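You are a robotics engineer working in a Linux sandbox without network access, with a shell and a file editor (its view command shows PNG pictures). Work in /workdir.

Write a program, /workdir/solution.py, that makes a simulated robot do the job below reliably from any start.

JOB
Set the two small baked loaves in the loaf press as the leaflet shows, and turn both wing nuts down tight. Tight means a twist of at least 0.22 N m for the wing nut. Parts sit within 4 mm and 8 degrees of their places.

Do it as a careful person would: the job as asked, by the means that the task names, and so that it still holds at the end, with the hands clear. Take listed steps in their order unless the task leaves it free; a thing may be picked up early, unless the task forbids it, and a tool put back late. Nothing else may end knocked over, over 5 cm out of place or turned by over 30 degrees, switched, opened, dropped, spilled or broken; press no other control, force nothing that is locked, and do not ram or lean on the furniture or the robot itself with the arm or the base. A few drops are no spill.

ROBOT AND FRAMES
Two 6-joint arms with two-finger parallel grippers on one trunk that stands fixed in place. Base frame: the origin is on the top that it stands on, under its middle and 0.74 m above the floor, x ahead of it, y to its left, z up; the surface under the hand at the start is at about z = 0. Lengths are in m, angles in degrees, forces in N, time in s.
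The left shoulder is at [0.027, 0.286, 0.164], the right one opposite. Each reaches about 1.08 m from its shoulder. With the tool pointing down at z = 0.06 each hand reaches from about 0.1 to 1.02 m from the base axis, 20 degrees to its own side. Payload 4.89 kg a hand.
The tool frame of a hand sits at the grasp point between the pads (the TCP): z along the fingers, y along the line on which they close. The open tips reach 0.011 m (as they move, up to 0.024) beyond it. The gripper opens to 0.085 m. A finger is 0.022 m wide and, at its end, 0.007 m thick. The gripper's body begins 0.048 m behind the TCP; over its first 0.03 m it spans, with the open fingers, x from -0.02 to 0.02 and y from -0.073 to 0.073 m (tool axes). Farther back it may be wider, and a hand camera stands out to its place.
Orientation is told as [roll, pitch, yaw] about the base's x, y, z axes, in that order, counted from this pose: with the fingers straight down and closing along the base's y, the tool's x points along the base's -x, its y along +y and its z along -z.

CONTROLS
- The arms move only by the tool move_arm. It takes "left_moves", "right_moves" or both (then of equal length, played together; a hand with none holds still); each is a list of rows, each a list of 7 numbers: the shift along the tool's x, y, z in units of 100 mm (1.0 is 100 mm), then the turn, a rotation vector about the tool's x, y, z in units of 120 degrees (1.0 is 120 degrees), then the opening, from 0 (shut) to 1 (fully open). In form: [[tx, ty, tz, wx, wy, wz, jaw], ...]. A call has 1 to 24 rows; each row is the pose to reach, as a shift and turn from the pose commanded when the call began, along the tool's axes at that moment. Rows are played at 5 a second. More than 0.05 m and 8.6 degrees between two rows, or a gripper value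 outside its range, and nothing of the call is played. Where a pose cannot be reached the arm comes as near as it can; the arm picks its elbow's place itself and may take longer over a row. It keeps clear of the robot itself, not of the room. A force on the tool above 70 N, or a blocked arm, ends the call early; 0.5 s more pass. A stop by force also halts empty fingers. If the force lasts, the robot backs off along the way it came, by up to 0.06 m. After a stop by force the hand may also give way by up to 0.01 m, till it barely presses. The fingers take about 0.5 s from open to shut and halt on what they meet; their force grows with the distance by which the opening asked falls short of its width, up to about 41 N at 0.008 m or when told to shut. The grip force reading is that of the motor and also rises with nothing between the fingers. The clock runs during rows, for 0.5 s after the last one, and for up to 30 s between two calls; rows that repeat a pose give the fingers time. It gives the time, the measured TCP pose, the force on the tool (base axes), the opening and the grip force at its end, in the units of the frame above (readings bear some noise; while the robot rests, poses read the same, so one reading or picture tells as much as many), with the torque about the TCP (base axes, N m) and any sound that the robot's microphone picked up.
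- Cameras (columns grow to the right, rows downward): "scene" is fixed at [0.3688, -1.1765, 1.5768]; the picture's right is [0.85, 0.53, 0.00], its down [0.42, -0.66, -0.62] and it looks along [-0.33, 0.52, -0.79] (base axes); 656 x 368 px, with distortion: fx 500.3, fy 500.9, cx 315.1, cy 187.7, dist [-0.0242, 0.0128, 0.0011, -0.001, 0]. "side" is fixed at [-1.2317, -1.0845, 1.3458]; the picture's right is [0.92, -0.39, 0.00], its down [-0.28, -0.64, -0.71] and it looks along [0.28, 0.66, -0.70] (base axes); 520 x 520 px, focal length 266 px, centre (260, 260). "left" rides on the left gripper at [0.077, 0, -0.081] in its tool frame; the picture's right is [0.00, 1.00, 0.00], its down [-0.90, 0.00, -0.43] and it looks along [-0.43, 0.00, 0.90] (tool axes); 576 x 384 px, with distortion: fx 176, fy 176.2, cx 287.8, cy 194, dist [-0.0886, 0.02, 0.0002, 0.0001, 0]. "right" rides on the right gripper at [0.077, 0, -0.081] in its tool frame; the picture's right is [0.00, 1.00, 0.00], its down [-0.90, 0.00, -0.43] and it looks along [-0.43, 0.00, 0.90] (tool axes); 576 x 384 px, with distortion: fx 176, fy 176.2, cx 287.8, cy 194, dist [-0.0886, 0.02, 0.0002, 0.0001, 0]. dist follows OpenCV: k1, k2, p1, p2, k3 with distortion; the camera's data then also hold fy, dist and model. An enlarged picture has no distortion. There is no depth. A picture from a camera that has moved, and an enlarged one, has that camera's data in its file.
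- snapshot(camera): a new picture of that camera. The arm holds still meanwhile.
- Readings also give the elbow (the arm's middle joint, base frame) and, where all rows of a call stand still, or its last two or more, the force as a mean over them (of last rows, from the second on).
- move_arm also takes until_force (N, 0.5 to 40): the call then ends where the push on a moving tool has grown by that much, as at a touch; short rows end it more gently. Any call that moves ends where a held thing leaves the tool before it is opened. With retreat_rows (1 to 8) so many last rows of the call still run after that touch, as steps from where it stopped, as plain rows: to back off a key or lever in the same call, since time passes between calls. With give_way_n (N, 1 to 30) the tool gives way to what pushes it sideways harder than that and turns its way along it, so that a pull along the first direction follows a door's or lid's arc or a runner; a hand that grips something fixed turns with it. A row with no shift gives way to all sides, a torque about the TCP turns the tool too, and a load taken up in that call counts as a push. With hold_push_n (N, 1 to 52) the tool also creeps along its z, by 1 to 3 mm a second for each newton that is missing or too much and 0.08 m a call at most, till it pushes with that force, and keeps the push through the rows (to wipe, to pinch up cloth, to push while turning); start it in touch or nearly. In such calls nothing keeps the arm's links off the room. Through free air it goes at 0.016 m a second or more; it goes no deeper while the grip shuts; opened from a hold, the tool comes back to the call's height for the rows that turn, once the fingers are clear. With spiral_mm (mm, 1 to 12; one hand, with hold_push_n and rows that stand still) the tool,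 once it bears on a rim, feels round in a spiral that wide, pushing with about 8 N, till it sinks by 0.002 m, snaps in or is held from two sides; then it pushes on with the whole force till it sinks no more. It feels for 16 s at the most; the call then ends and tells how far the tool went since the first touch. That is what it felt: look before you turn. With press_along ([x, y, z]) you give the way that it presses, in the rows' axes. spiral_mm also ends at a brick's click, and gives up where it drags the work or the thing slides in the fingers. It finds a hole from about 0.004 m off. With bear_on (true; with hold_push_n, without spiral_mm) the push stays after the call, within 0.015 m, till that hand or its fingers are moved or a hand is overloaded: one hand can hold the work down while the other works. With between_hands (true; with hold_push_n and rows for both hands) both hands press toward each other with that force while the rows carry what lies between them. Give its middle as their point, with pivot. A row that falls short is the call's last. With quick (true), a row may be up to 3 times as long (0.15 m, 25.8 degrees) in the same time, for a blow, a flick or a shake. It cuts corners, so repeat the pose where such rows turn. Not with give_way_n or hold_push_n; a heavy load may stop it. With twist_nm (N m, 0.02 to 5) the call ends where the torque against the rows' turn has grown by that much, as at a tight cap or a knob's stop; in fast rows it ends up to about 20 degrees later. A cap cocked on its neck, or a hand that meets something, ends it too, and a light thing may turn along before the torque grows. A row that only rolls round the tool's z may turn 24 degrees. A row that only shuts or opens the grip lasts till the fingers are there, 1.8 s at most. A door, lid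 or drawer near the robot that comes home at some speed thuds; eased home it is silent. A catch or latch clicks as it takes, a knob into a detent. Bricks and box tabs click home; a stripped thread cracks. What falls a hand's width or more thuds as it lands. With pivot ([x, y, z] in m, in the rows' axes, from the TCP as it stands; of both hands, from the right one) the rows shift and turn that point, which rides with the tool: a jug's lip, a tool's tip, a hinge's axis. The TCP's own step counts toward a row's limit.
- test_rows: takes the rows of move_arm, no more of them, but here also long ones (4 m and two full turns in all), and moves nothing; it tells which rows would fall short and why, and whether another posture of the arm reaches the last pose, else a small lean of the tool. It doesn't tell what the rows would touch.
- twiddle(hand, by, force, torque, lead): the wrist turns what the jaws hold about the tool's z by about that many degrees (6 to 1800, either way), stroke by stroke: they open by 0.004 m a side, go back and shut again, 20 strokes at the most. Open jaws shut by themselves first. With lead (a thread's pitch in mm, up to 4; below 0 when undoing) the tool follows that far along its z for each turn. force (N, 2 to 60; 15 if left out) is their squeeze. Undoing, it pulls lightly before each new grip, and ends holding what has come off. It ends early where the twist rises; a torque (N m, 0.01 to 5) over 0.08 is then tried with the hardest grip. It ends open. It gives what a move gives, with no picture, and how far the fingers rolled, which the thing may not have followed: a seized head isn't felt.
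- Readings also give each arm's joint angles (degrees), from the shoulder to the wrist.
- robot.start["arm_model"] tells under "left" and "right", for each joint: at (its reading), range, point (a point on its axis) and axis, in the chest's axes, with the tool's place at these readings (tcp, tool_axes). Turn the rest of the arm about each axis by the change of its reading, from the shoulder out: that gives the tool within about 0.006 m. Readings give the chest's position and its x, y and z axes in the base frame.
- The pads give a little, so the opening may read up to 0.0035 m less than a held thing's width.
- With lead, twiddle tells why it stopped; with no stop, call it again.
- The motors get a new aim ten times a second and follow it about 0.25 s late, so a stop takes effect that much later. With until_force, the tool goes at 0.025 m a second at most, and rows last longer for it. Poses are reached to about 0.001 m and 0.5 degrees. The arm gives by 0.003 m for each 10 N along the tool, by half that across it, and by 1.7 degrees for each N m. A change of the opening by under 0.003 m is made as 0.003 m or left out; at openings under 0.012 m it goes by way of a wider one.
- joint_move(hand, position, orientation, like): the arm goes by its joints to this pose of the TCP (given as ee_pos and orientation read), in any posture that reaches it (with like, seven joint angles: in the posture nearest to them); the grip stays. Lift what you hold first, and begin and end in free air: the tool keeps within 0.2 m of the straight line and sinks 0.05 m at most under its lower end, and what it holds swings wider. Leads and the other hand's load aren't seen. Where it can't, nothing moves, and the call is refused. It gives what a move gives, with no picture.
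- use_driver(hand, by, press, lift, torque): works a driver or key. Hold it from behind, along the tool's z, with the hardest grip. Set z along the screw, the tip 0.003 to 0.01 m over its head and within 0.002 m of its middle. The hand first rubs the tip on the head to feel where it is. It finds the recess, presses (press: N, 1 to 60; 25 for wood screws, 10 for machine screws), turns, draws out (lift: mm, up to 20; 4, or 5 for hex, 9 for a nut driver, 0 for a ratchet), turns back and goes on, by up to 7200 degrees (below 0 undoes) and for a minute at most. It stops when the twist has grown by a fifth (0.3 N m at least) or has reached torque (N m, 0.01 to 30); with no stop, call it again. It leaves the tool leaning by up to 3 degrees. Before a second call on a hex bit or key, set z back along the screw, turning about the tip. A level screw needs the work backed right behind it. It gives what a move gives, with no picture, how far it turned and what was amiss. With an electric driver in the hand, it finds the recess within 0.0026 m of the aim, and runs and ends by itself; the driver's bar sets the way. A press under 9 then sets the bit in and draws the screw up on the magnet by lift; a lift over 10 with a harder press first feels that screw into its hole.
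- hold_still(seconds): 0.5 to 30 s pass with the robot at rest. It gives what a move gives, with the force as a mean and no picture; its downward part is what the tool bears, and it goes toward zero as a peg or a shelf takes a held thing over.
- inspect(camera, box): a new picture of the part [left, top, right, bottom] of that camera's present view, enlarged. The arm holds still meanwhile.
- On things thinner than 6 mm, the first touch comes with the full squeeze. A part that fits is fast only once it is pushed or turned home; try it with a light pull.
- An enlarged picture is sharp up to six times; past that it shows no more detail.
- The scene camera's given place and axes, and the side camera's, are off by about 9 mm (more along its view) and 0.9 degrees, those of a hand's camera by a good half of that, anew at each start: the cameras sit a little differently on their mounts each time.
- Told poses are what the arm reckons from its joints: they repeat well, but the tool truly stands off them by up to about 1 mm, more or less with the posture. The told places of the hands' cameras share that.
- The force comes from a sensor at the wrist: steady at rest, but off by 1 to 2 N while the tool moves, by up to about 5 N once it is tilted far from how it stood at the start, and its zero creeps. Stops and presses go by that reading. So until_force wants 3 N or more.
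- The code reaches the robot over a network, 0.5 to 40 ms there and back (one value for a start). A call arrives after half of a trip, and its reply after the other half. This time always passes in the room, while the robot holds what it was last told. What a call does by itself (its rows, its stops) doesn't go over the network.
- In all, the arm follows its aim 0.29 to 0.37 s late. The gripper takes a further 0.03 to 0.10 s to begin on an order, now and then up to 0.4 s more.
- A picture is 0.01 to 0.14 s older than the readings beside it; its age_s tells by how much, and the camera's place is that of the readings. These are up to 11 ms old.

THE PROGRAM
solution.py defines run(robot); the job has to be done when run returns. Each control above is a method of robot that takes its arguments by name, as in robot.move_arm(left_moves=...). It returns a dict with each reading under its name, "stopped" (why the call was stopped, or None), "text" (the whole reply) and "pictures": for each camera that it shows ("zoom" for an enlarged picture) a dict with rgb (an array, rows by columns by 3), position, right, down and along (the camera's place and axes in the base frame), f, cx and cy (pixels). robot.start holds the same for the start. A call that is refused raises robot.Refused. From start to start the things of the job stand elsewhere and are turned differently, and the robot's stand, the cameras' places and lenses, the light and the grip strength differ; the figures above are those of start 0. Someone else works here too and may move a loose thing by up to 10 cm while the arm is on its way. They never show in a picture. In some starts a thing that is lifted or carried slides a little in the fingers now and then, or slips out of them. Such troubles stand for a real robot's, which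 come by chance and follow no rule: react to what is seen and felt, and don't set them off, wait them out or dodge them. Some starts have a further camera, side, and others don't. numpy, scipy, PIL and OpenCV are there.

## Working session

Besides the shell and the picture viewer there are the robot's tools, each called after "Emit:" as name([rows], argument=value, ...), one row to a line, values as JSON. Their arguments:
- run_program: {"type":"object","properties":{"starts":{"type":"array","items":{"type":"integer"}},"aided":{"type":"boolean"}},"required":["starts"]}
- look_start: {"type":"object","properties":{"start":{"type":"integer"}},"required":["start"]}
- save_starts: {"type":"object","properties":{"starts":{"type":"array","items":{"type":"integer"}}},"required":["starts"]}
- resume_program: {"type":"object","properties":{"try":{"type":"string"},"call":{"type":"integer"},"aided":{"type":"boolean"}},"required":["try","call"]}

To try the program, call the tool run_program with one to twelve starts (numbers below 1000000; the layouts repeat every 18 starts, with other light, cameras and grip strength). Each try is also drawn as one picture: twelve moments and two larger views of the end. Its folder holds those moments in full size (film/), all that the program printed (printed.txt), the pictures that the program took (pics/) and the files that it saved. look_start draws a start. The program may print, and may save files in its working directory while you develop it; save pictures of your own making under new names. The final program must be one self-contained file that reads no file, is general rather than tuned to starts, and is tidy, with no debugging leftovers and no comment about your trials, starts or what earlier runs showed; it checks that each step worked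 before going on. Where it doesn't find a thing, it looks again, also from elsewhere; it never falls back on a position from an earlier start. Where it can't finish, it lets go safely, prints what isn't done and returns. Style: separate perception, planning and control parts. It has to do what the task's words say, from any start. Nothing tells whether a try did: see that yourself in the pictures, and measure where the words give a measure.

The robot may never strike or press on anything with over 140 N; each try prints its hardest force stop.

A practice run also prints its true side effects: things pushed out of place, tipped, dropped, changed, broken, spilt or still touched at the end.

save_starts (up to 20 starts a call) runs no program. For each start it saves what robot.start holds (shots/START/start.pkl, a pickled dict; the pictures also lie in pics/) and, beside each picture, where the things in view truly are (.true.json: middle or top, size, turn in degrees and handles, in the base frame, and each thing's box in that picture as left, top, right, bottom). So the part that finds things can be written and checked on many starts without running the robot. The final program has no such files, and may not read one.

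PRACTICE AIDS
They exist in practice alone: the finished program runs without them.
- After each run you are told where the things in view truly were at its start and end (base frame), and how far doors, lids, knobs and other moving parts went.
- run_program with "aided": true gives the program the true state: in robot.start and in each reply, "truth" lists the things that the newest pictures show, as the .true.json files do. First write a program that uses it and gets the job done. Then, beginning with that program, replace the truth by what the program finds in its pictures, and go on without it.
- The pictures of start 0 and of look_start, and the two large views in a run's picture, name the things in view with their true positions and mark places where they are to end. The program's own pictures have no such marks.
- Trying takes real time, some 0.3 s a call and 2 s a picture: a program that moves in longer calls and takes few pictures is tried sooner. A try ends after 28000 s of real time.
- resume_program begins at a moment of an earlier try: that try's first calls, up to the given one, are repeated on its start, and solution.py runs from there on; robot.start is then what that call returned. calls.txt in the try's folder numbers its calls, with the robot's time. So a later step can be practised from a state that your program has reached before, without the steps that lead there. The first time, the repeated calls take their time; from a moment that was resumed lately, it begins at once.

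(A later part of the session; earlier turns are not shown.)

View /workdir/runs/037_start163/film.png

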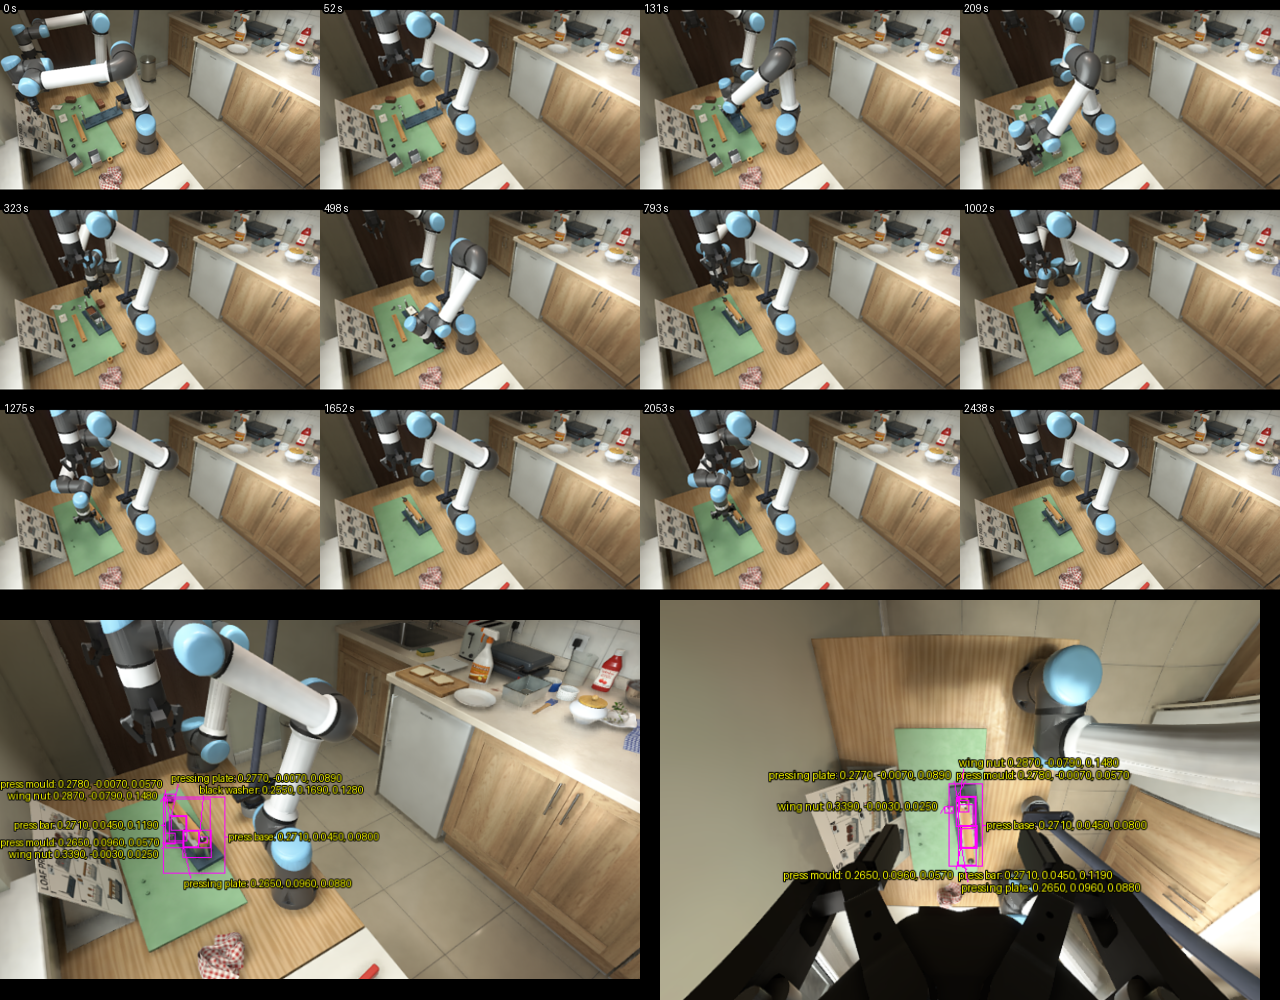

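```bash
cd /workdir && cat src/p_planner.py
```

```text
PARKED = {"left": shift(0.3, 0.26, 0.56) @ turn(EZ, -90) @ DOWN, "right": shift(0.3, -0.26, 0.56) @ turn(EZ, 90) @ DOWN}


class Router:
    """Plans collision-free ways for one arm at a time."""
    WANTED, LEAST = 14 * MM, 3 * MM
    LIFTS = (0.0, 0.02, 0.05, 0.08, 0.12, 0.18, 0.26)

    def __init__(self, kinematics, scene):
        self.kinematics, self.scene = kinematics, scene

    def angles(self, hand, T):
        return self.kinematics[hand].solve(T[None])[0][0]

    def reach(self, hand, without=(), floor=0.0, other_pose=None):
        """The reach of a hand while the other one is at a pose, or parked."""
        idle = other(hand)
        balls = arm_balls(self.kinematics[idle], self.angles(idle, PARKED[idle] if other_pose is None else other_pose))
        return Reach(self.kinematics[hand], Room(self.scene.solids(without), balls), floor)

    def _ascent(self, reach, T, height, gap, load):
        """A pose so much higher to which the straight way is free, right above or else aslant; or None."""
        if height <= 0:
            return T
        need = max(-0.05, min(self.LEAST, reach.check(T[None], gap, load)[1][0] - 2 * MM))
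        outward = turn(EZ, heading(T[:3, 3] - reach.kinematics.points[0]))
        for slant, yaw in [(0, 0), *itertools.product((0.5, 1.2), (0, 60, -60, 120, -120, 180))]:
            top = moved(T, height * EZ + min(height, 0.1) * slant * (outward @ turn(EZ, yaw))[:3, 0])
            if reach.check(blend(T, top, np.linspace(0, 1, 12)), gap, load)[1].min() >= need:
                return top
        return None

    def routes(self, hand, poses, target, gap, load=None):
        """Rows that take a hand up, across and down to the target, for each free way; the better ones first."""
        arm, start = self.kinematics[hand], poses[hand]
        held, points = (None, None) if load is None else (load.thing, load.balls)
        floor = 0.0 if held is self.scene.base else self.scene.unknown_height()
        low, high = (self.reach(hand, [held], level, poses[other(hand)]) for level in (0.0, floor))
        balls = np.vstack(hand_balls(round(gap, 3)) + (() if load is None else (points,)))
        lowest = (placed_balls(np.array([start, target]), balls)[..., 2] - balls[:, 3]).min(1)
        narrow, ends = [], {}
        for detour, lift in itertools.product((False, True), self.LIFTS):
            if lift not in ends:
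                level = floor + self.WANTED + 2 * MM + lift
                ends[lift] = [self._ascent(low, T, level - z, gap, points) for T, z in zip((start, target), lowest)]
            first, last = ends[lift]
            if first is None or last is None:
                continue
            stations = [self.angles(hand, T) for T in (first, last)]
            if detour:
                open_air = self.angles(hand, shift(0.4, PARKED[hand][1, 3], 0.25 + lift) @ DOWN)
                stations.insert(1, np.r_[open_air[:5], (stations[0][5] + stations[1][5]) / 2])
            legs = [by_joints(arm, *ends) for ends in zip(stations, stations[1:])]
            across = np.vstack([np.linspace(a, b, 4 * len(leg)) for a, b, leg in zip(stations, stations[1:], legs)])
            clearance = high.check(arm.poses(across), gap, points)[1]
            freeing = np.logical_and.accumulate(clearance > np.maximum.accumulate(clearance) - MM)
            clearance = clearance[freeing.sum() - 1:]  # a tight start is of no matter while the way only gets freer
            at_ends = min(clearance[0], clearance[-1]) - MM
            legs = [straight(start, first)] * (distance(start, first) > MM) + legs
            legs += [straight(last, target)] * (distance(last, target) > MM)
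            path = [T for leg in legs for T in leg + leg[-1:]]
            if clearance.min() > min(self.WANTED, max(2 * self.LEAST, at_ends)):
                yield path
            elif clearance.min() > min(self.LEAST, max(at_ends, Reach.BLOCKED)):
                narrow.append((clearance.min(), path))
        yield from (path for _, path in sorted(narrow, key=lambda entry: -entry[0]))


@dataclass
class Stance:
    """Where a hand takes or leaves a part, and the way up from there."""
    cost: float
    tool: np.ndarray
    variant: np.ndarray
    rise: np.ndarray
    opening: float

    @property
    def up(self):
        return unit(self.rise)

    @property
    def above(self):
        return moved(self.tool, self.rise)


@dataclass
class Transfer:
    thing: Thing
    seat: Seat
    hand: str
    grip: Grip
    pick: Stance
    place: Stance

    @property
    def cost(self):
        return self.grip.cost + self.pick.cost + self.place.cost

    @property
    def outcome(self):
        """The pose in which the part ends."""
        return self.thing.kind.landed(self.seat.pose @ self.place.variant)

    @property
    def handy(self):
        """Whether the grip is a good one, and the hand has room and a good view at the seat."""
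        return self.grip.fallen is None and max(self.grip.cost, self.place.cost) < 3


@dataclass
class Load:
    """A part in a hand."""
    hand: str
    thing: Thing
    in_hand: np.ndarray        # its pose in the tool frame
    grip: Grip                 # the one that it was taken with
    transfer: Transfer = None  # the one that it was taken for, while it is worth another try

    @property
    def balls(self):
        return load_balls(self.thing.kind, self.in_hand)


@dataclass
class Drag:
    """A way of leading the base by one of its posts, while its other end trails."""
    thing: Thing
    hand: str
    grip: Grip
    pick: Stance
    trail: np.ndarray  # the poses that the base would pass if it stayed level on the board

    @property
    def cost(self):
        return self.grip.cost + self.pick.cost

    @property
    def tools(self):
        return shift(z=Planner.FIRST_LIFT) @ self.trail @ self.grip.tool


def trail_towards(T, goal):
    """The level poses of a base that is swung about its rear end towards a goal, and then drawn up to it."""
    rear = BASE.solids[0].half[0]
    foot, post = transform(T, -rear * EX), transform(goal, STUD_X * MM * EX)
    yaw, pull = heading(T[:3, 0]), max(np.hypot(*(post - foot)[:2]) - rear - STUD_X * MM, 0)
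    swung = (heading(post - foot) - yaw + 180) % 360 - 180
    stages = [(0, 0)] + [(share * swung, 0) for share in eased(abs(swung) / 3)]
    stages += [(swung, share * pull) for share in eased(pull / 0.015)]
    return np.array([shift(*foot[:2], post[2]) @ turn(EZ, yaw + a) @ shift(x=rear + way) for a, way in stages])


class Planner:
    """Chooses the hand, the grip and the poses with which a part gets to its seat."""
    PICK_RISE, FIRST_LIFT, PLACE_RISE = 0.07, 0.02, 0.025
    SPARES = ((14 * MM, 0.0), (7 * MM, 1.5))  # how much wider the jaws may open, at what cost
    RELEASE_SPARE = 9 * MM
    CHOICES = 12

    def __init__(self, router):
        self.router, self.scene = router, router.scene

    def _best_stance(self, reach, grip, frame, variants, spare, rise, up=None):
        """The handiest way to hold a part whose pose is any of the variants within a frame, or None."""
        tools = frame @ variants @ grip.tool
        usable = (tools[:, 2, 2] < 0.2) & (np.abs(tools[:, 2, 1]) < 0.6)
        if not usable.any():
            return None
        variants, tools = variants[usable], tools[usable]
        ups = unit(EZ - tools[:, 2:3, 1] * tools[:, :3, 1]) if up is None else np.tile(up, (len(tools), 1))
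        costs = (np.degrees(np.arccos(np.clip(-tools[:, 2, 2], -1, 1))) / 40) ** 2
        costs += np.abs(tools[:, 1, 3] - reach.kinematics.points[0, 1]) ** 2
        tightest = np.full(len(tools), Room.FAR)
        opening = grip.opening(spare)
        for height, gap in ((0, grip.width), (0, opening), (10 * MM, opening), (0.5 * rise, opening), (rise, opening)):
            alive = np.flatnonzero(np.isfinite(costs))
            if len(alive) == 0:
                return None
            poses = tools[alive]
            poses[:, :3, 3] += height * ups[alive]
            angles, clearance = reach.check(poses, gap)
            costs[alive] += 0.15 * ((angles[:, 4] - 90) / 60) ** 4 + 0.1 * (angles[:, 5] / 165) ** 8
            costs[alive[clearance < (1.5 * MM if height else -MM)]] = np.inf
            if height:
                tightest[alive] = np.minimum(tightest[alive], clearance)
        costs += 3 * np.clip(1 - tightest / (10 * MM), 0, 1) ** 2
        k = costs.argmin()
        return Stance(costs[k], tools[k], variants[k], rise * ups[k], opening) if np.isfinite(costs[k]) else None

    def as_gripped(self, kind, T, grip):
        """A part's pose as the fingers go by it: a fallen wing nut counts as lying with its wings level."""
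        if grip.fallen is None:
            return T
        axes, middle = turn(EZ, heading(T[:3, 2]) + 90) @ turn(EX, grip.fallen), transform(T, kind.middle)
        return self.scene.heap(self.scene.of_kind(kind)).level(kind, shift(*middle) @ axes @ shift(*-kind.middle))

    def taking(self, reach, kind, T, grip):
        """The best stance for taking a part that rests at a pose, or None."""
        tilt = angle(T[:3, 2], EZ)
        if kind is NUT and abs(tilt - (grip.fallen or 0)) > (45 if grip.fallen is None else 17):
            return None
        for spare, cost in self.SPARES:
            frame = self.as_gripped(kind, T, grip)
            stance = self._best_stance(reach, grip, frame, kind.symmetries, spare, self.PICK_RISE)
            if stance:
                stance.cost += cost
                return stance
        return None

    def leaving(self, reach, seat, grip):
        """The best stance for leaving a part at a seat."""
        release = seat.release_height(grip)
        return self._best_stance(reach, grip, seat.pose @ shift(z=release), seat.variants, self.RELEASE_SPARE,
                                 seat.entry - release + self.PLACE_RISE, seat.pose[:3, 2])

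    def transfers(self, thing, seats, without=()):
        """All the ways of bringing a part straight to one of the seats, the best first."""
        found = []
        for hand in HANDS:
            reach = self.router.reach(hand, [thing, *without])
            for grip in GRIPS[thing.kind.name]:
                pick = self.taking(reach, thing.kind, thing.pose, grip)
                for seat in seats if pick else ():
                    place = self.leaving(reach, seat, grip)
                    if place:
                        found.append(Transfer(thing, seat, hand, grip, pick, place))
        return sorted(found, key=lambda transfer: transfer.cost)

    def spots(self, thing, rest, yaws, room, reserved=()):
        """Seats on the board with room round them for a part, the nearest to its present place first."""
        kind, half = thing.kind, BOARD_SOLID.half
        grid = np.array([(x, y, 2 * half[2])
                         for x in np.arange(-half[0], half[0], 0.01) for y in np.arange(-half[1], half[1], 0.01)])
        solids, found = [*self.scene.furniture(), *self.scene.bodies([thing]), *reserved], []
        for yaw in yaws:
            lying = kind.lying(rest, yaw)
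            points = load_balls(kind, lying)[:, :3]
            bottom = points[:, 2].min()
            lying, points = moved(lying, -EZ * bottom), points[points[:, 2] < bottom + 0.03][::3]
            cells = grid[(np.abs(grid[:, :2]) + np.abs(points[:, :2]).max(0) < half[:2] + 0.1 * kind.radius).all(1)]
            outlines = transform(self.scene.board, cells[:, None] + points * [1, 1, 0] + 0.005 * EZ)
            gaps = np.min([solid.distances(outlines.reshape(-1, 3)) for solid in solids], 0)
            gaps = gaps.reshape(outlines.shape[:2]).min(1)
            turned = min(turn_between(self.scene.board @ lying @ symmetry, thing.pose) for symmetry in kind.symmetries)
            costs = np.linalg.norm(transform(self.scene.board, cells) - thing.middle, axis=1) / 0.1 + turned / 60
            costs += 4 * np.clip(1 - gaps / room, 0, 1) ** 2
            found += [(costs[k], cells[k], lying) for k in np.argsort(costs)[:40:10] if gaps[k] > 6 * MM]
        any_turn = kind.is_round or kind is NUT
        return [Seat(kind, None, self.scene.board @ shift(*cell), entry=0.0, release=0.5 * MM, any_turn=any_turn,
                     ways=lying @ kind.symmetries) for _, cell, lying in sorted(found, key=lambda entry: entry[0])]

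    def dumps(self, thing):
        """Seats on the board at which a part may just be got out of the hand."""
        for rest in thing.kind.landings:
            yield from self.spots(thing, rest, np.arange(0, max(rest.period, 1), 30), 0.06)[:24]

    def is_steady(self, T):
        """Whether a base with this pose lies level, with its studs over what carries it."""
        studs = transform(T, [(-STUD_X * MM, 0, 0), (STUD_X * MM, 0, 0), (0, -0.03, 0), (0, 0.03, 0)])
        return bool(np.abs(self.scene.floor().heights(studs) - studs[:, 2]).max() < 2.5 * MM)

    def level_places(self, base):
        return self.spots(base, BASE.rests[0], np.arange(0, 180, 7.5), 0.035)[:30]

    def lifts(self, base, places):
        """Transfers of the whole base to one of the places."""
        for seat in places:
            yield from (transfer for transfer in self.transfers(base, [seat])[:2] if transfer.cost < 3)

    def drags(self, base, places, cost):
        """The first drags of series that leave the base steady near one of the places; the shorter series first."""
        for count, seat in itertools.product((1, 2, 3), places):
            for goal in sorted(seat.pose @ seat.variants, key=lambda T: turn_between(T, base.pose)):
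                drags = [drag for end in BASE.symmetries for drag in self._drags_to(base, base.pose, goal, end, count)]
                yield from sorted(drags, key=cost)

    def _drags_to(self, base, start, goal, end, count):
        """The drags by one end that leave the base steady, if so many are made towards a goal by its ends in turn."""
        trail, post = trail_towards(start @ end, goal @ end), shift(x=STUD_X * MM)
        if distance(*trail[[0, -1]] @ post) < 0.012 or (count == 1 and not self.is_steady(trail[-1])):
            return
        outline = np.vstack([BASE.skin[BASE.skin[:, 2] < SEAT_Z * MM] + rise * EZ for rise in (-0.01, 0)])
        room = Room(self.scene.furniture() + self.scene.bodies([base]), ())
        gaps = room.clearance(placed_balls(trail, outline), np.zeros(len(outline)), floor=-1.0)
        if gaps.min() < min(6 * MM, gaps[0] - MM):
            return
        if count > 1 and not any(self._drags_to(base, trail[-1], goal @ end, turn(EZ, 180), count - 1)):
            return
        for hand, grip in itertools.product(HANDS, POST_GRIPS):
            reach = self.router.reach(hand, [base])
            pick = self._best_stance(reach, grip, start, end[None], 0.025, self.PICK_RISE)
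            drag = Drag(base, hand, grip, pick, trail)
            if pick and reach.check(np.array([*drag.tools, trail[-1] @ grip.tool]), pick.opening)[1].min() > 5 * MM:
                yield drag

    def removals(self, thing, rests, reserved=(), most=8):
        """Transfers that bring a part to a free spot, for one rest after the other."""
        for rest in rests:
            spots = self.spots(thing, rest, np.arange(0, max(rest.period, 1), 45), 0.09, reserved)[:32]
            transfers = self.transfers(thing, spots)
            yield from sorted(transfers, key=lambda first: first.cost + 0.03 * spots.index(first.seat))[:most]

    def stagings(self, thing, seats):
        """Pairs of transfers that bring a part to a free spot, and from there to one of the seats."""
        kind, found = thing.kind, []
        for first in self.removals(thing, kind.landings):
            staged = Thing(kind, first.outcome)
            found += [(first, second) for second in self.transfers(staged, seats, [thing])[:1]]
        return found

    def is_clear(self, seat, thing):
        """Whether no other loose part lies in the way into a seat."""
        others = Ground([solid for near in self.scene.known([thing]) if not near.placed for solid in near.solids()])
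        return all(others.gap(seat.kind, seat.pose @ shift(z=height)) > 2 * MM for height in (0, seat.entry))

    def awkwardness(self, kind, T, without):
        """How far the best grip that a part allows in a pose is from a plain one from its top."""
        reaches = [self.router.reach(hand, without) for hand in HANDS]
        grips = sorted(GRIPS[kind.name], key=lambda grip: grip.awkwardness)
        possible = (grip for grip in grips if any(self.taking(reach, kind, T, grip) for reach in reaches))
        return next((grip.awkwardness for grip in possible), np.inf)

    def shifts(self, thing):
        """Transfers for a stuck part: its own to where it can be taken better, and those of neighbours in its way."""
        kind, now = thing.kind, self.awkwardness(thing.kind, thing.pose, [thing])
        rests = kind.landings + [rest for rest in kind.rests if not rest.usual]
        best_for_spot = {own.seat: own for own in list(self.removals(thing, rests, most=None))[::-1]}
        gains = [(now - self.awkwardness(kind, own.outcome, [thing]), own) for own in best_for_spot.values()]
        gains.sort(key=lambda entry: 0.1 * entry[1].cost - entry[0])
        yield from (own for gain, own in gains[:self.CHOICES] if gain > 0)
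        for near in sorted(self.scene.known([thing]), key=lambda near: distance(near.pose, thing.pose)):
            if not near.placed and self.awkwardness(kind, thing.pose, [thing, near]) < now:
                yield from self.removals(near, near.kind.landings)
        yield from (own for gain, own in gains[:self.CHOICES] if gain == 0)

    def choices(self, things, seats, cost):
        """Transfers that get one of the parts on towards one of the seats. Those that end handily there come first."""
        tasks = [(thing, [seat for seat in seats if self.is_clear(seat, thing)]) for thing in things]
        straight_ones = sorted((transfer for task in tasks for transfer in self.transfers(*task)), key=cost)
        yield from [transfer for transfer in straight_ones if transfer.handy][:self.CHOICES]
        staged = [pair for task in tasks for pair in self.stagings(*task)]
        staged.sort(key=lambda pair: cost(pair[0]) + 2 * pair[1].cost)
        yield from [first for first, second in staged if second.handy][:self.CHOICES]
        yield from [transfer for transfer in straight_ones if not transfer.handy][:self.CHOICES]
        yield from [first for first, second in staged if not second.handy][:self.CHOICES]
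        for thing in things:
            yield from self.shifts(thing)

    def turnings(self, axis, grip, gap, yaws, sweep):
        """The hands and yaws from which a grip has room to turn clockwise about an axis, the best first."""
        found = []
        for hand in HANDS:
            reach = self.router.reach(hand, self.scene.of_kind(NUT))
            for first in yaws:
                tools = np.array([axis @ turn(EZ, yaw) @ grip.tool for yaw in np.linspace(first, first - sweep, 13)])
                angles, clearance = reach.check(tools, gap)
                rolls = angles[:, 5]
                if np.ptp(rolls) < sweep + 5 and clearance.min() > MM:
                    cost = 1e-5 * np.abs(rolls).max() + 0.01 * distance(axis, PARKED[hand]) - clearance.min()
                    found.append((cost, hand, first))
        return [entry[1:] for entry in sorted(found)]
```

```bash
cd /workdir && cat src/n_room.py src/o_paths.py; cat dev/stuck.py; grep -h -B3 "not between the fingers" runs/03[3457]_*/notes.txt | grep -v "fit\|in hand" | cut -c1-140
```

```text
@functools.lru_cache(256)
def hand_balls(gap):
    """Balls that fill the gripper at an opening, in the tool frame: those of its body, then the fingers'."""
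    y, z = gap / 2 / MM, finger_reach(gap) / MM
    body = [(0, 0, -120, 42), (0, 0, -155, 41), (0, 0, -190, 41), (0, 0, -225, 44), (0, 0, -260, 46),
            (80, 0, -99, 20), (52, 0, -115, 13), (-42, 0, -96, 18), (-42, 0, -112, 18),
            (0, 9, -68, 21), (0, -9, -68, 21), (0, 24, -88, 21), (0, -24, -88, 21)]
    finger = [(x, y + 3.5, z - back, 3.7) for x in (-7.5, 0, 7.5) for back in (3.7, 10, 17, 25, 33)]
    finger += [(x, y + out, z, 0) for x in (-10.5, 10.5) for out in (0, 7)]
    finger += [(0, y + 7, z - back, 7) for back in (13, 24, 35)]
    for x in (-1, 1):
        finger += list(string_of_balls((5 * x, y + 25, z - 51), (5 * x, 61, -85), 10, 4))
        finger += list(string_of_balls((11 * x, y + 9, z - 46), (11 * x, 13, -77), 9, 4))
    return MM * np.array(body), MM * np.vstack([finger, np.array(finger) * [1, -1, 1, 1]])


class Room:
    """The solids and balls that a moving arm has to keep clear of."""
    FAR = 0.03

    def __init__(self, solids, balls):
        self.solids, self.balls = solids, balls

    def clearance(self, centres, radii, floor=0.0):
        """For each row of balls, its least distance from anything in the room, up to FAR."""
        gaps = np.minimum(centres[..., 2] - radii - floor, self.FAR)
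        low, high = centres.min((0, 1)) - radii.max() - self.FAR, centres.max((0, 1)) + radii.max() + self.FAR
        radii = np.broadcast_to(radii, gaps.shape)
        for solid in self.solids:
            if (solid.low < high).all() and (solid.high > low).all():
                near = centres[..., 2] - radii < solid.high[2] + self.FAR
                gaps[near] = np.minimum(gaps[near], solid.distances(centres[near]) - radii[near])
        for ball in self.balls:
            if (ball[:3] - ball[3] < high).all() and (ball[:3] + ball[3] > low).all():
                gaps = np.minimum(gaps, np.linalg.norm(centres - ball[:3], axis=-1) - ball[3] - radii)
        return gaps.min(1)


def placed_balls(poses, balls):
    return np.einsum("nij,mj->nmi", poses[:, :3, :3], balls[:, :3]) + poses[:, None, :3, 3]


def ball_gaps(centres, radii, other_centres, other_radii):
    """Row by row, the least distance between two sets of balls."""
    squares = (centres ** 2).sum(-1)[:, :, None] + (other_centres ** 2).sum(-1)[:, None]
    squares = squares - 2 * centres @ other_centres.swapaxes(1, 2)
    return (np.sqrt(np.abs(squares)) - radii[:, None] - other_radii).min((1, 2))


@functools.lru_cache(1)
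def open_hand_balls():
    """A few balls that fill the fully open hand: those of the gripper, then those of the wrist behind it."""
    body, fingers = hand_balls(FULL_OPENING)
    balls = np.vstack([body, fingers[fingers[:, 3] > 5 * MM]])
    return balls[balls[:, 2] > -0.14], balls[balls[:, 2] <= -0.14]


class Reach:
    """Tells where one arm can go in a room."""
    ARM_MARGIN, BODY_MARGIN = 16 * MM, 2 * MM
    SELF_MARGIN = 26 * MM  # the robot will not bring its own parts any nearer to each other
    BLOCKED = -2 * MM

    def __init__(self, kinematics, room, floor):
        self.kinematics, self.room = kinematics, room
        self.floor = floor  # the height that the hand and its load have to stay above

    def check(self, poses, gap, load=None):
        """Joint angles and clearances of a stack of tool poses; the clearance is -1 where out of reach."""
        angles, reached = self.kinematics.solve(poses)
        clearance = np.where(reached, Room.FAR, -1.0)
        body, fingers = hand_balls(round(gap, 3))
        for balls in (fingers, body + [0, 0, 0, self.BODY_MARGIN], load):
            alive = clearance > self.BLOCKED
            if balls is not None and alive.any():
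                gaps = self.room.clearance(placed_balls(poses[alive], balls), balls[:, 3], self.floor)
                clearance[alive] = np.minimum(clearance[alive], gaps)
        alive = clearance > self.BLOCKED
        if alive.any():
            clearance[alive] = np.minimum(clearance[alive], self._arm_clearance(angles[alive], poses[alive], load))
        return angles, clearance

    def _arm_clearance(self, angles, poses, load):
        """How far the arm's links stay from the room, from each other and from the hand and its load."""
        arm = self.kinematics
        link, centres, radii = arm.link_of_ball, arm.link_centres(angles), arm.balls[:, 3]
        gripper, wrist = open_hand_balls()
        pairs = [(placed_balls(poses, gripper), gripper[:, 3] + self.SELF_MARGIN, link < 4),
                 (placed_balls(poses, wrist), wrist[:, 3] + self.SELF_MARGIN, link < 2),
                 (centres[:, link > 2], radii[link > 2] + self.SELF_MARGIN + 8 * MM, link < 2)]
        if load is not None:
            pairs.append((placed_balls(poses, load[::4]), load[::4, 3] + self.ARM_MARGIN, link < 4))
        gaps = [ball_gaps(places, sizes, centres[:, near], radii[near]) for places, sizes, near in pairs]
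        return np.min(gaps + [self.room.clearance(centres[:, link > 0], radii[link > 0] + self.ARM_MARGIN)], 0)


def arm_balls(kinematics, angles):
    """Balls that the other arm has to keep out of, in the base frame."""
    hand = np.vstack(open_hand_balls())
    centres = np.vstack([kinematics.link_centres(angles)[0], placed_balls(kinematics.poses(angles), hand)[0]])
    return np.c_[centres, np.r_[kinematics.balls[:, 3], hand[:, 3]] + Reach.SELF_MARGIN]


def load_balls(kind, in_hand):
    """Points all over a held part, in the tool frame."""
    points = sparse(kind.skin, 8 * MM)
    return np.c_[transform(in_hand, points), np.full(len(points), 2 * MM)]


# ======================================================================================
# Planning: routes, and transfers of parts
# ======================================================================================

def eased(rows):
    """Shares of a way, row by row, that start and end at half speed."""
    steps = np.ones(int(np.ceil(max(rows, 1))) + 1)
    steps[[0, -1]] = 0.5
    return np.cumsum(steps) / steps.sum()


def straight(A, B, step=ROW_STEP):
    return list(blend(A, B, eased(max(distance(A, B) / step, turn_between(A, B) / ROW_TURN))))


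def by_joints(kinematics, first, last):
    """Rows of tool poses along the way on which all joints turn evenly."""
    probe = kinematics.poses(np.linspace(first, last, 13))
    rate = max(max(distance(A, B) / ROW_STEP, turn_between(A, B) / ROW_TURN) for A, B in zip(probe, probe[1:]))
    return list(kinematics.poses(first + (last - first) * eased(12 * rate)[:, None]))


def thinned(path, count):
    """At most count poses of a path, evenly spread and ending with its last."""
    return [path[i] for i in np.unique(np.linspace(len(path) - 1, 0, count, endpoint=False).round().astype(int))]


def nearest_on_path(path, T):
    """The pose on a path of rows that is nearest to T."""
    best = []
    for A, B in zip(path, path[1:]):
        way, offset = (difference(end, A) * [1, 1, 1, 0.1, 0.1, 0.1] for end in (B, T))
        share = np.clip(offset @ way / max(way @ way, 1e-12), 0, 1)
        best.append((np.linalg.norm(offset - share * way), blend(A, B, [share])[0]))
    return min(best, key=lambda entry: entry[0])[1]
"""state_at(run, n): the scene and the arms as they were at call n"""
import sys,pickle
exec(open('/workdir/dev/sv.py').read())
from logs import load,pic
KN={k.name:k for k in KINDS}
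def state_at(run,n):
    L=load(f'/workdir/runs/{run}/log.pkl'); f=open(f'/workdir/runs/{run}/fits.pkl','rb'); F=None
    while True:
        try: x=pickle.load(f)
        except Exception: break
        if x['n']>n: break
        F=x
    r=FakeRobot(); r.start=dict(L[0]['reply']); r.start['pictures']={c:pic(L[0],c) for c in r.start['pictures']}
    r.test_rows=lambda **k:{'text':'every row is in reach'}; r.Refused=KeyboardInterrupt
    job=Job(r); S=job.scene; S.board,S.leaflet=F['board'],F['leaflet']
    for k,T,_ in F['things']: S.record([t for t in S.of_kind(KN[k]) if t.lost][0],T)
    while 'left_ee_pos' not in L[n]['reply']: n-=1
    job.arms.reading=L[n]['reply']; job.arms.aim={h:job.arms.pose(h) for h in HANDS}; job.arms.opening={h:min(job.arms.gap(h),.085) for h in HANDS}
    return job
  423 #340   likeness 0.90
  423 #340   held gap 71.9 N 1.9 F [-0.1  0.9 -0.8]
  430 #345   likeness 0.00
  430 #345 >>> Setback: a loaf is not between the fingers.
--
  681 #560   held gap 41.6 N 38.3 F [ 0.5  0.2 -0.4]
  683 #563 >>> Setback: a wing nut is not between the fingers.
--
  170 #132   held gap 58.1 N 26.1 F [ 0.1  0.  -0.9]
  175 #135 >>> Setback: a mould is not between the fingers.
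--
 1435 #1220   held gap 42.0 N 40.6 F [-0.6  1.1  0.1]
 1438 #1223 >>> Setback: a wing nut is not between the fingers.
--
  137 #105   held gap 58.0 N 28.7 F [-0.5  0.1 -1.4]
  141 #108 >>> Setback: a mould is not between the fingers.
--
  279 #249   likeness 0.92
  279 #249   held gap 73.5 N 1.5 F [-1.7  0.  -1.7]
  290 #255   likeness 0.00
  290 #255 >>> Setback: a loaf is not between the fingers.
--
  754 #652   held gap 41.6 N 28.1 F [ 0.3 -0.5 -0.5]
  760 #655 >>> Setback: a wing nut is not between the fingers.
--
 1056 #830   feel False left [ 0.  -1.4 -0.1] dF [ 0.1 -0.1  0.4]
 1062 #836 >>> Setback: a wing nut is not between the fingers.
--
  593 #485   feel True left [ 0.2 -0.3  1.5] dF [ 0.   0.1 -0.1]
  593 #485 >>> Setback: a wing nut is not between the fingers.
--
  145 #109   feel True left [-0.4 -0.3  0.1] dF [-0.8  1.3  0.5]
  145 #109 >>> Setback: a wing nut is not between the fingers.
--
  744 #620   feel True left [ 0.3 -0.3  0.6] dF [1.2 0.3 1.3]
  744 #620 >>> Setback: a wing nut is not between the fingers.
--
  243 #208   likeness 0.61
  243 #208   held gap 73.2 N 0.0 F [ 0.   0.3 -0.7]
  255 #213   likeness 0.00
  255 #213 >>> Setback: a loaf is not between the fingers.
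--
  466 #430   held gap 15.9 N 38.5 F [-0.2  0.4 -1.6]
  470 #433 >>> Setback: a plate is not between the fingers.
--
  520 #490   held gap 15.9 N 38.4 F [-0.5 -0.9 -1.2]
  524 #493 >>> Setback: a plate is not between the fingers.
--
  141 #105   held gap 58.0 N 21.1 F [ 0.2  0.3 -1.2]
  145 #108 >>> Setback: a mould is not between the fingers.
--
  356 #288   likeness 0.73
  358 #291   likeness 0.31
  358 #291 >>> Setback: a loaf is not between the fingers.
--
  429 #350   likeness 0.45
  429 #350   held gap 73.6 N 0.0 F [-0.4 -0.1 -0.2]
  434 #354   likeness 0.00
  434 #354 >>> Setback: a loaf is not between the fingers.
--
  716 #660   feel False left [ 0.3 -0.5  0.6] dF [ 0.  -0.2  0. ]
  723 #667 >>> Setback: a wing nut is not between the fingers.
--
  124 #95   held gap 42.2 N 35.5 F [-0.2  0.1 -0.5]
  129 #98 >>> Setback: a wing nut is not between the fingers.
--
  716 #572   feel True left [-0.5  0.4  0.2] dF [-0.2  0.8 -0.2]
  716 #572 >>> Setback: a wing nut is not between the fingers.
--
  944 #751   feel True left [ 0.2 -0.5  0.7] dF [0.6 1.  0.2]
  944 #751 >>> Setback: a wing nut is not between the fingers.
--
 1030 #816   feel True left [0.1 0.3 0.1] dF [0.  0.3 0.2]
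 1030 #816 >>> Setback: a wing nut is not between the fingers.
--
  469 #406   held gap 32.0 N 35.5 F [ 0.2 -0.7 -1.7]
  472 #409 >>> Setback: a bar is not between the fingers.
--
  698 #572   feel True left [ 0.2 -0.1  2.1] dF [-0.3 -0.1 -0.3]
  698 #572 >>> Setback: a wing nut is not between the fingers.
--
  823 #670   feel True left [ 0.2 -0.2  1.7] dF [0.  0.2 0.1]
  823 #670 >>> Setback: a wing nut is not between the fingers.
--
  886 #728   held gap 42.2 N 30.8 F [-0.1 -0.1 -0.6]
  890 #731 >>> Setback: a wing nut is not between the fingers.
--
  138 #104   feel True left [-0.5  0.4  2. ] dF [-0.8  0.  -0.1]
  138 #104 >>> Setback: a wing nut is not between the fingers.
--
  760 #616   feel True left [ 0.3 -0.   0.3] dF [ 0.  -0.1  0.1]
  760 #616 >>> Setback: a wing nut is not between the fingers.
--
  714 #566   held gap 41.6 N 42.2 F [0.3 0.3 0.5]
  719 #569 >>> Setback: a wing nut is not between the fingers.
--
  131 #105   held gap 58.1 N 37.9 F [ 0.  -0.4 -1.3]
  135 #108 >>> Setback: a mould is not between the fingers.
--
  343 #314   likeness 0.87
  343 #314   held gap 73.4 N 1.9 F [ 0.9  0.2 -1.2]
  351 #319   likeness 0.00
  351 #319 >>> Setback: a loaf is not between the fingers.
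```

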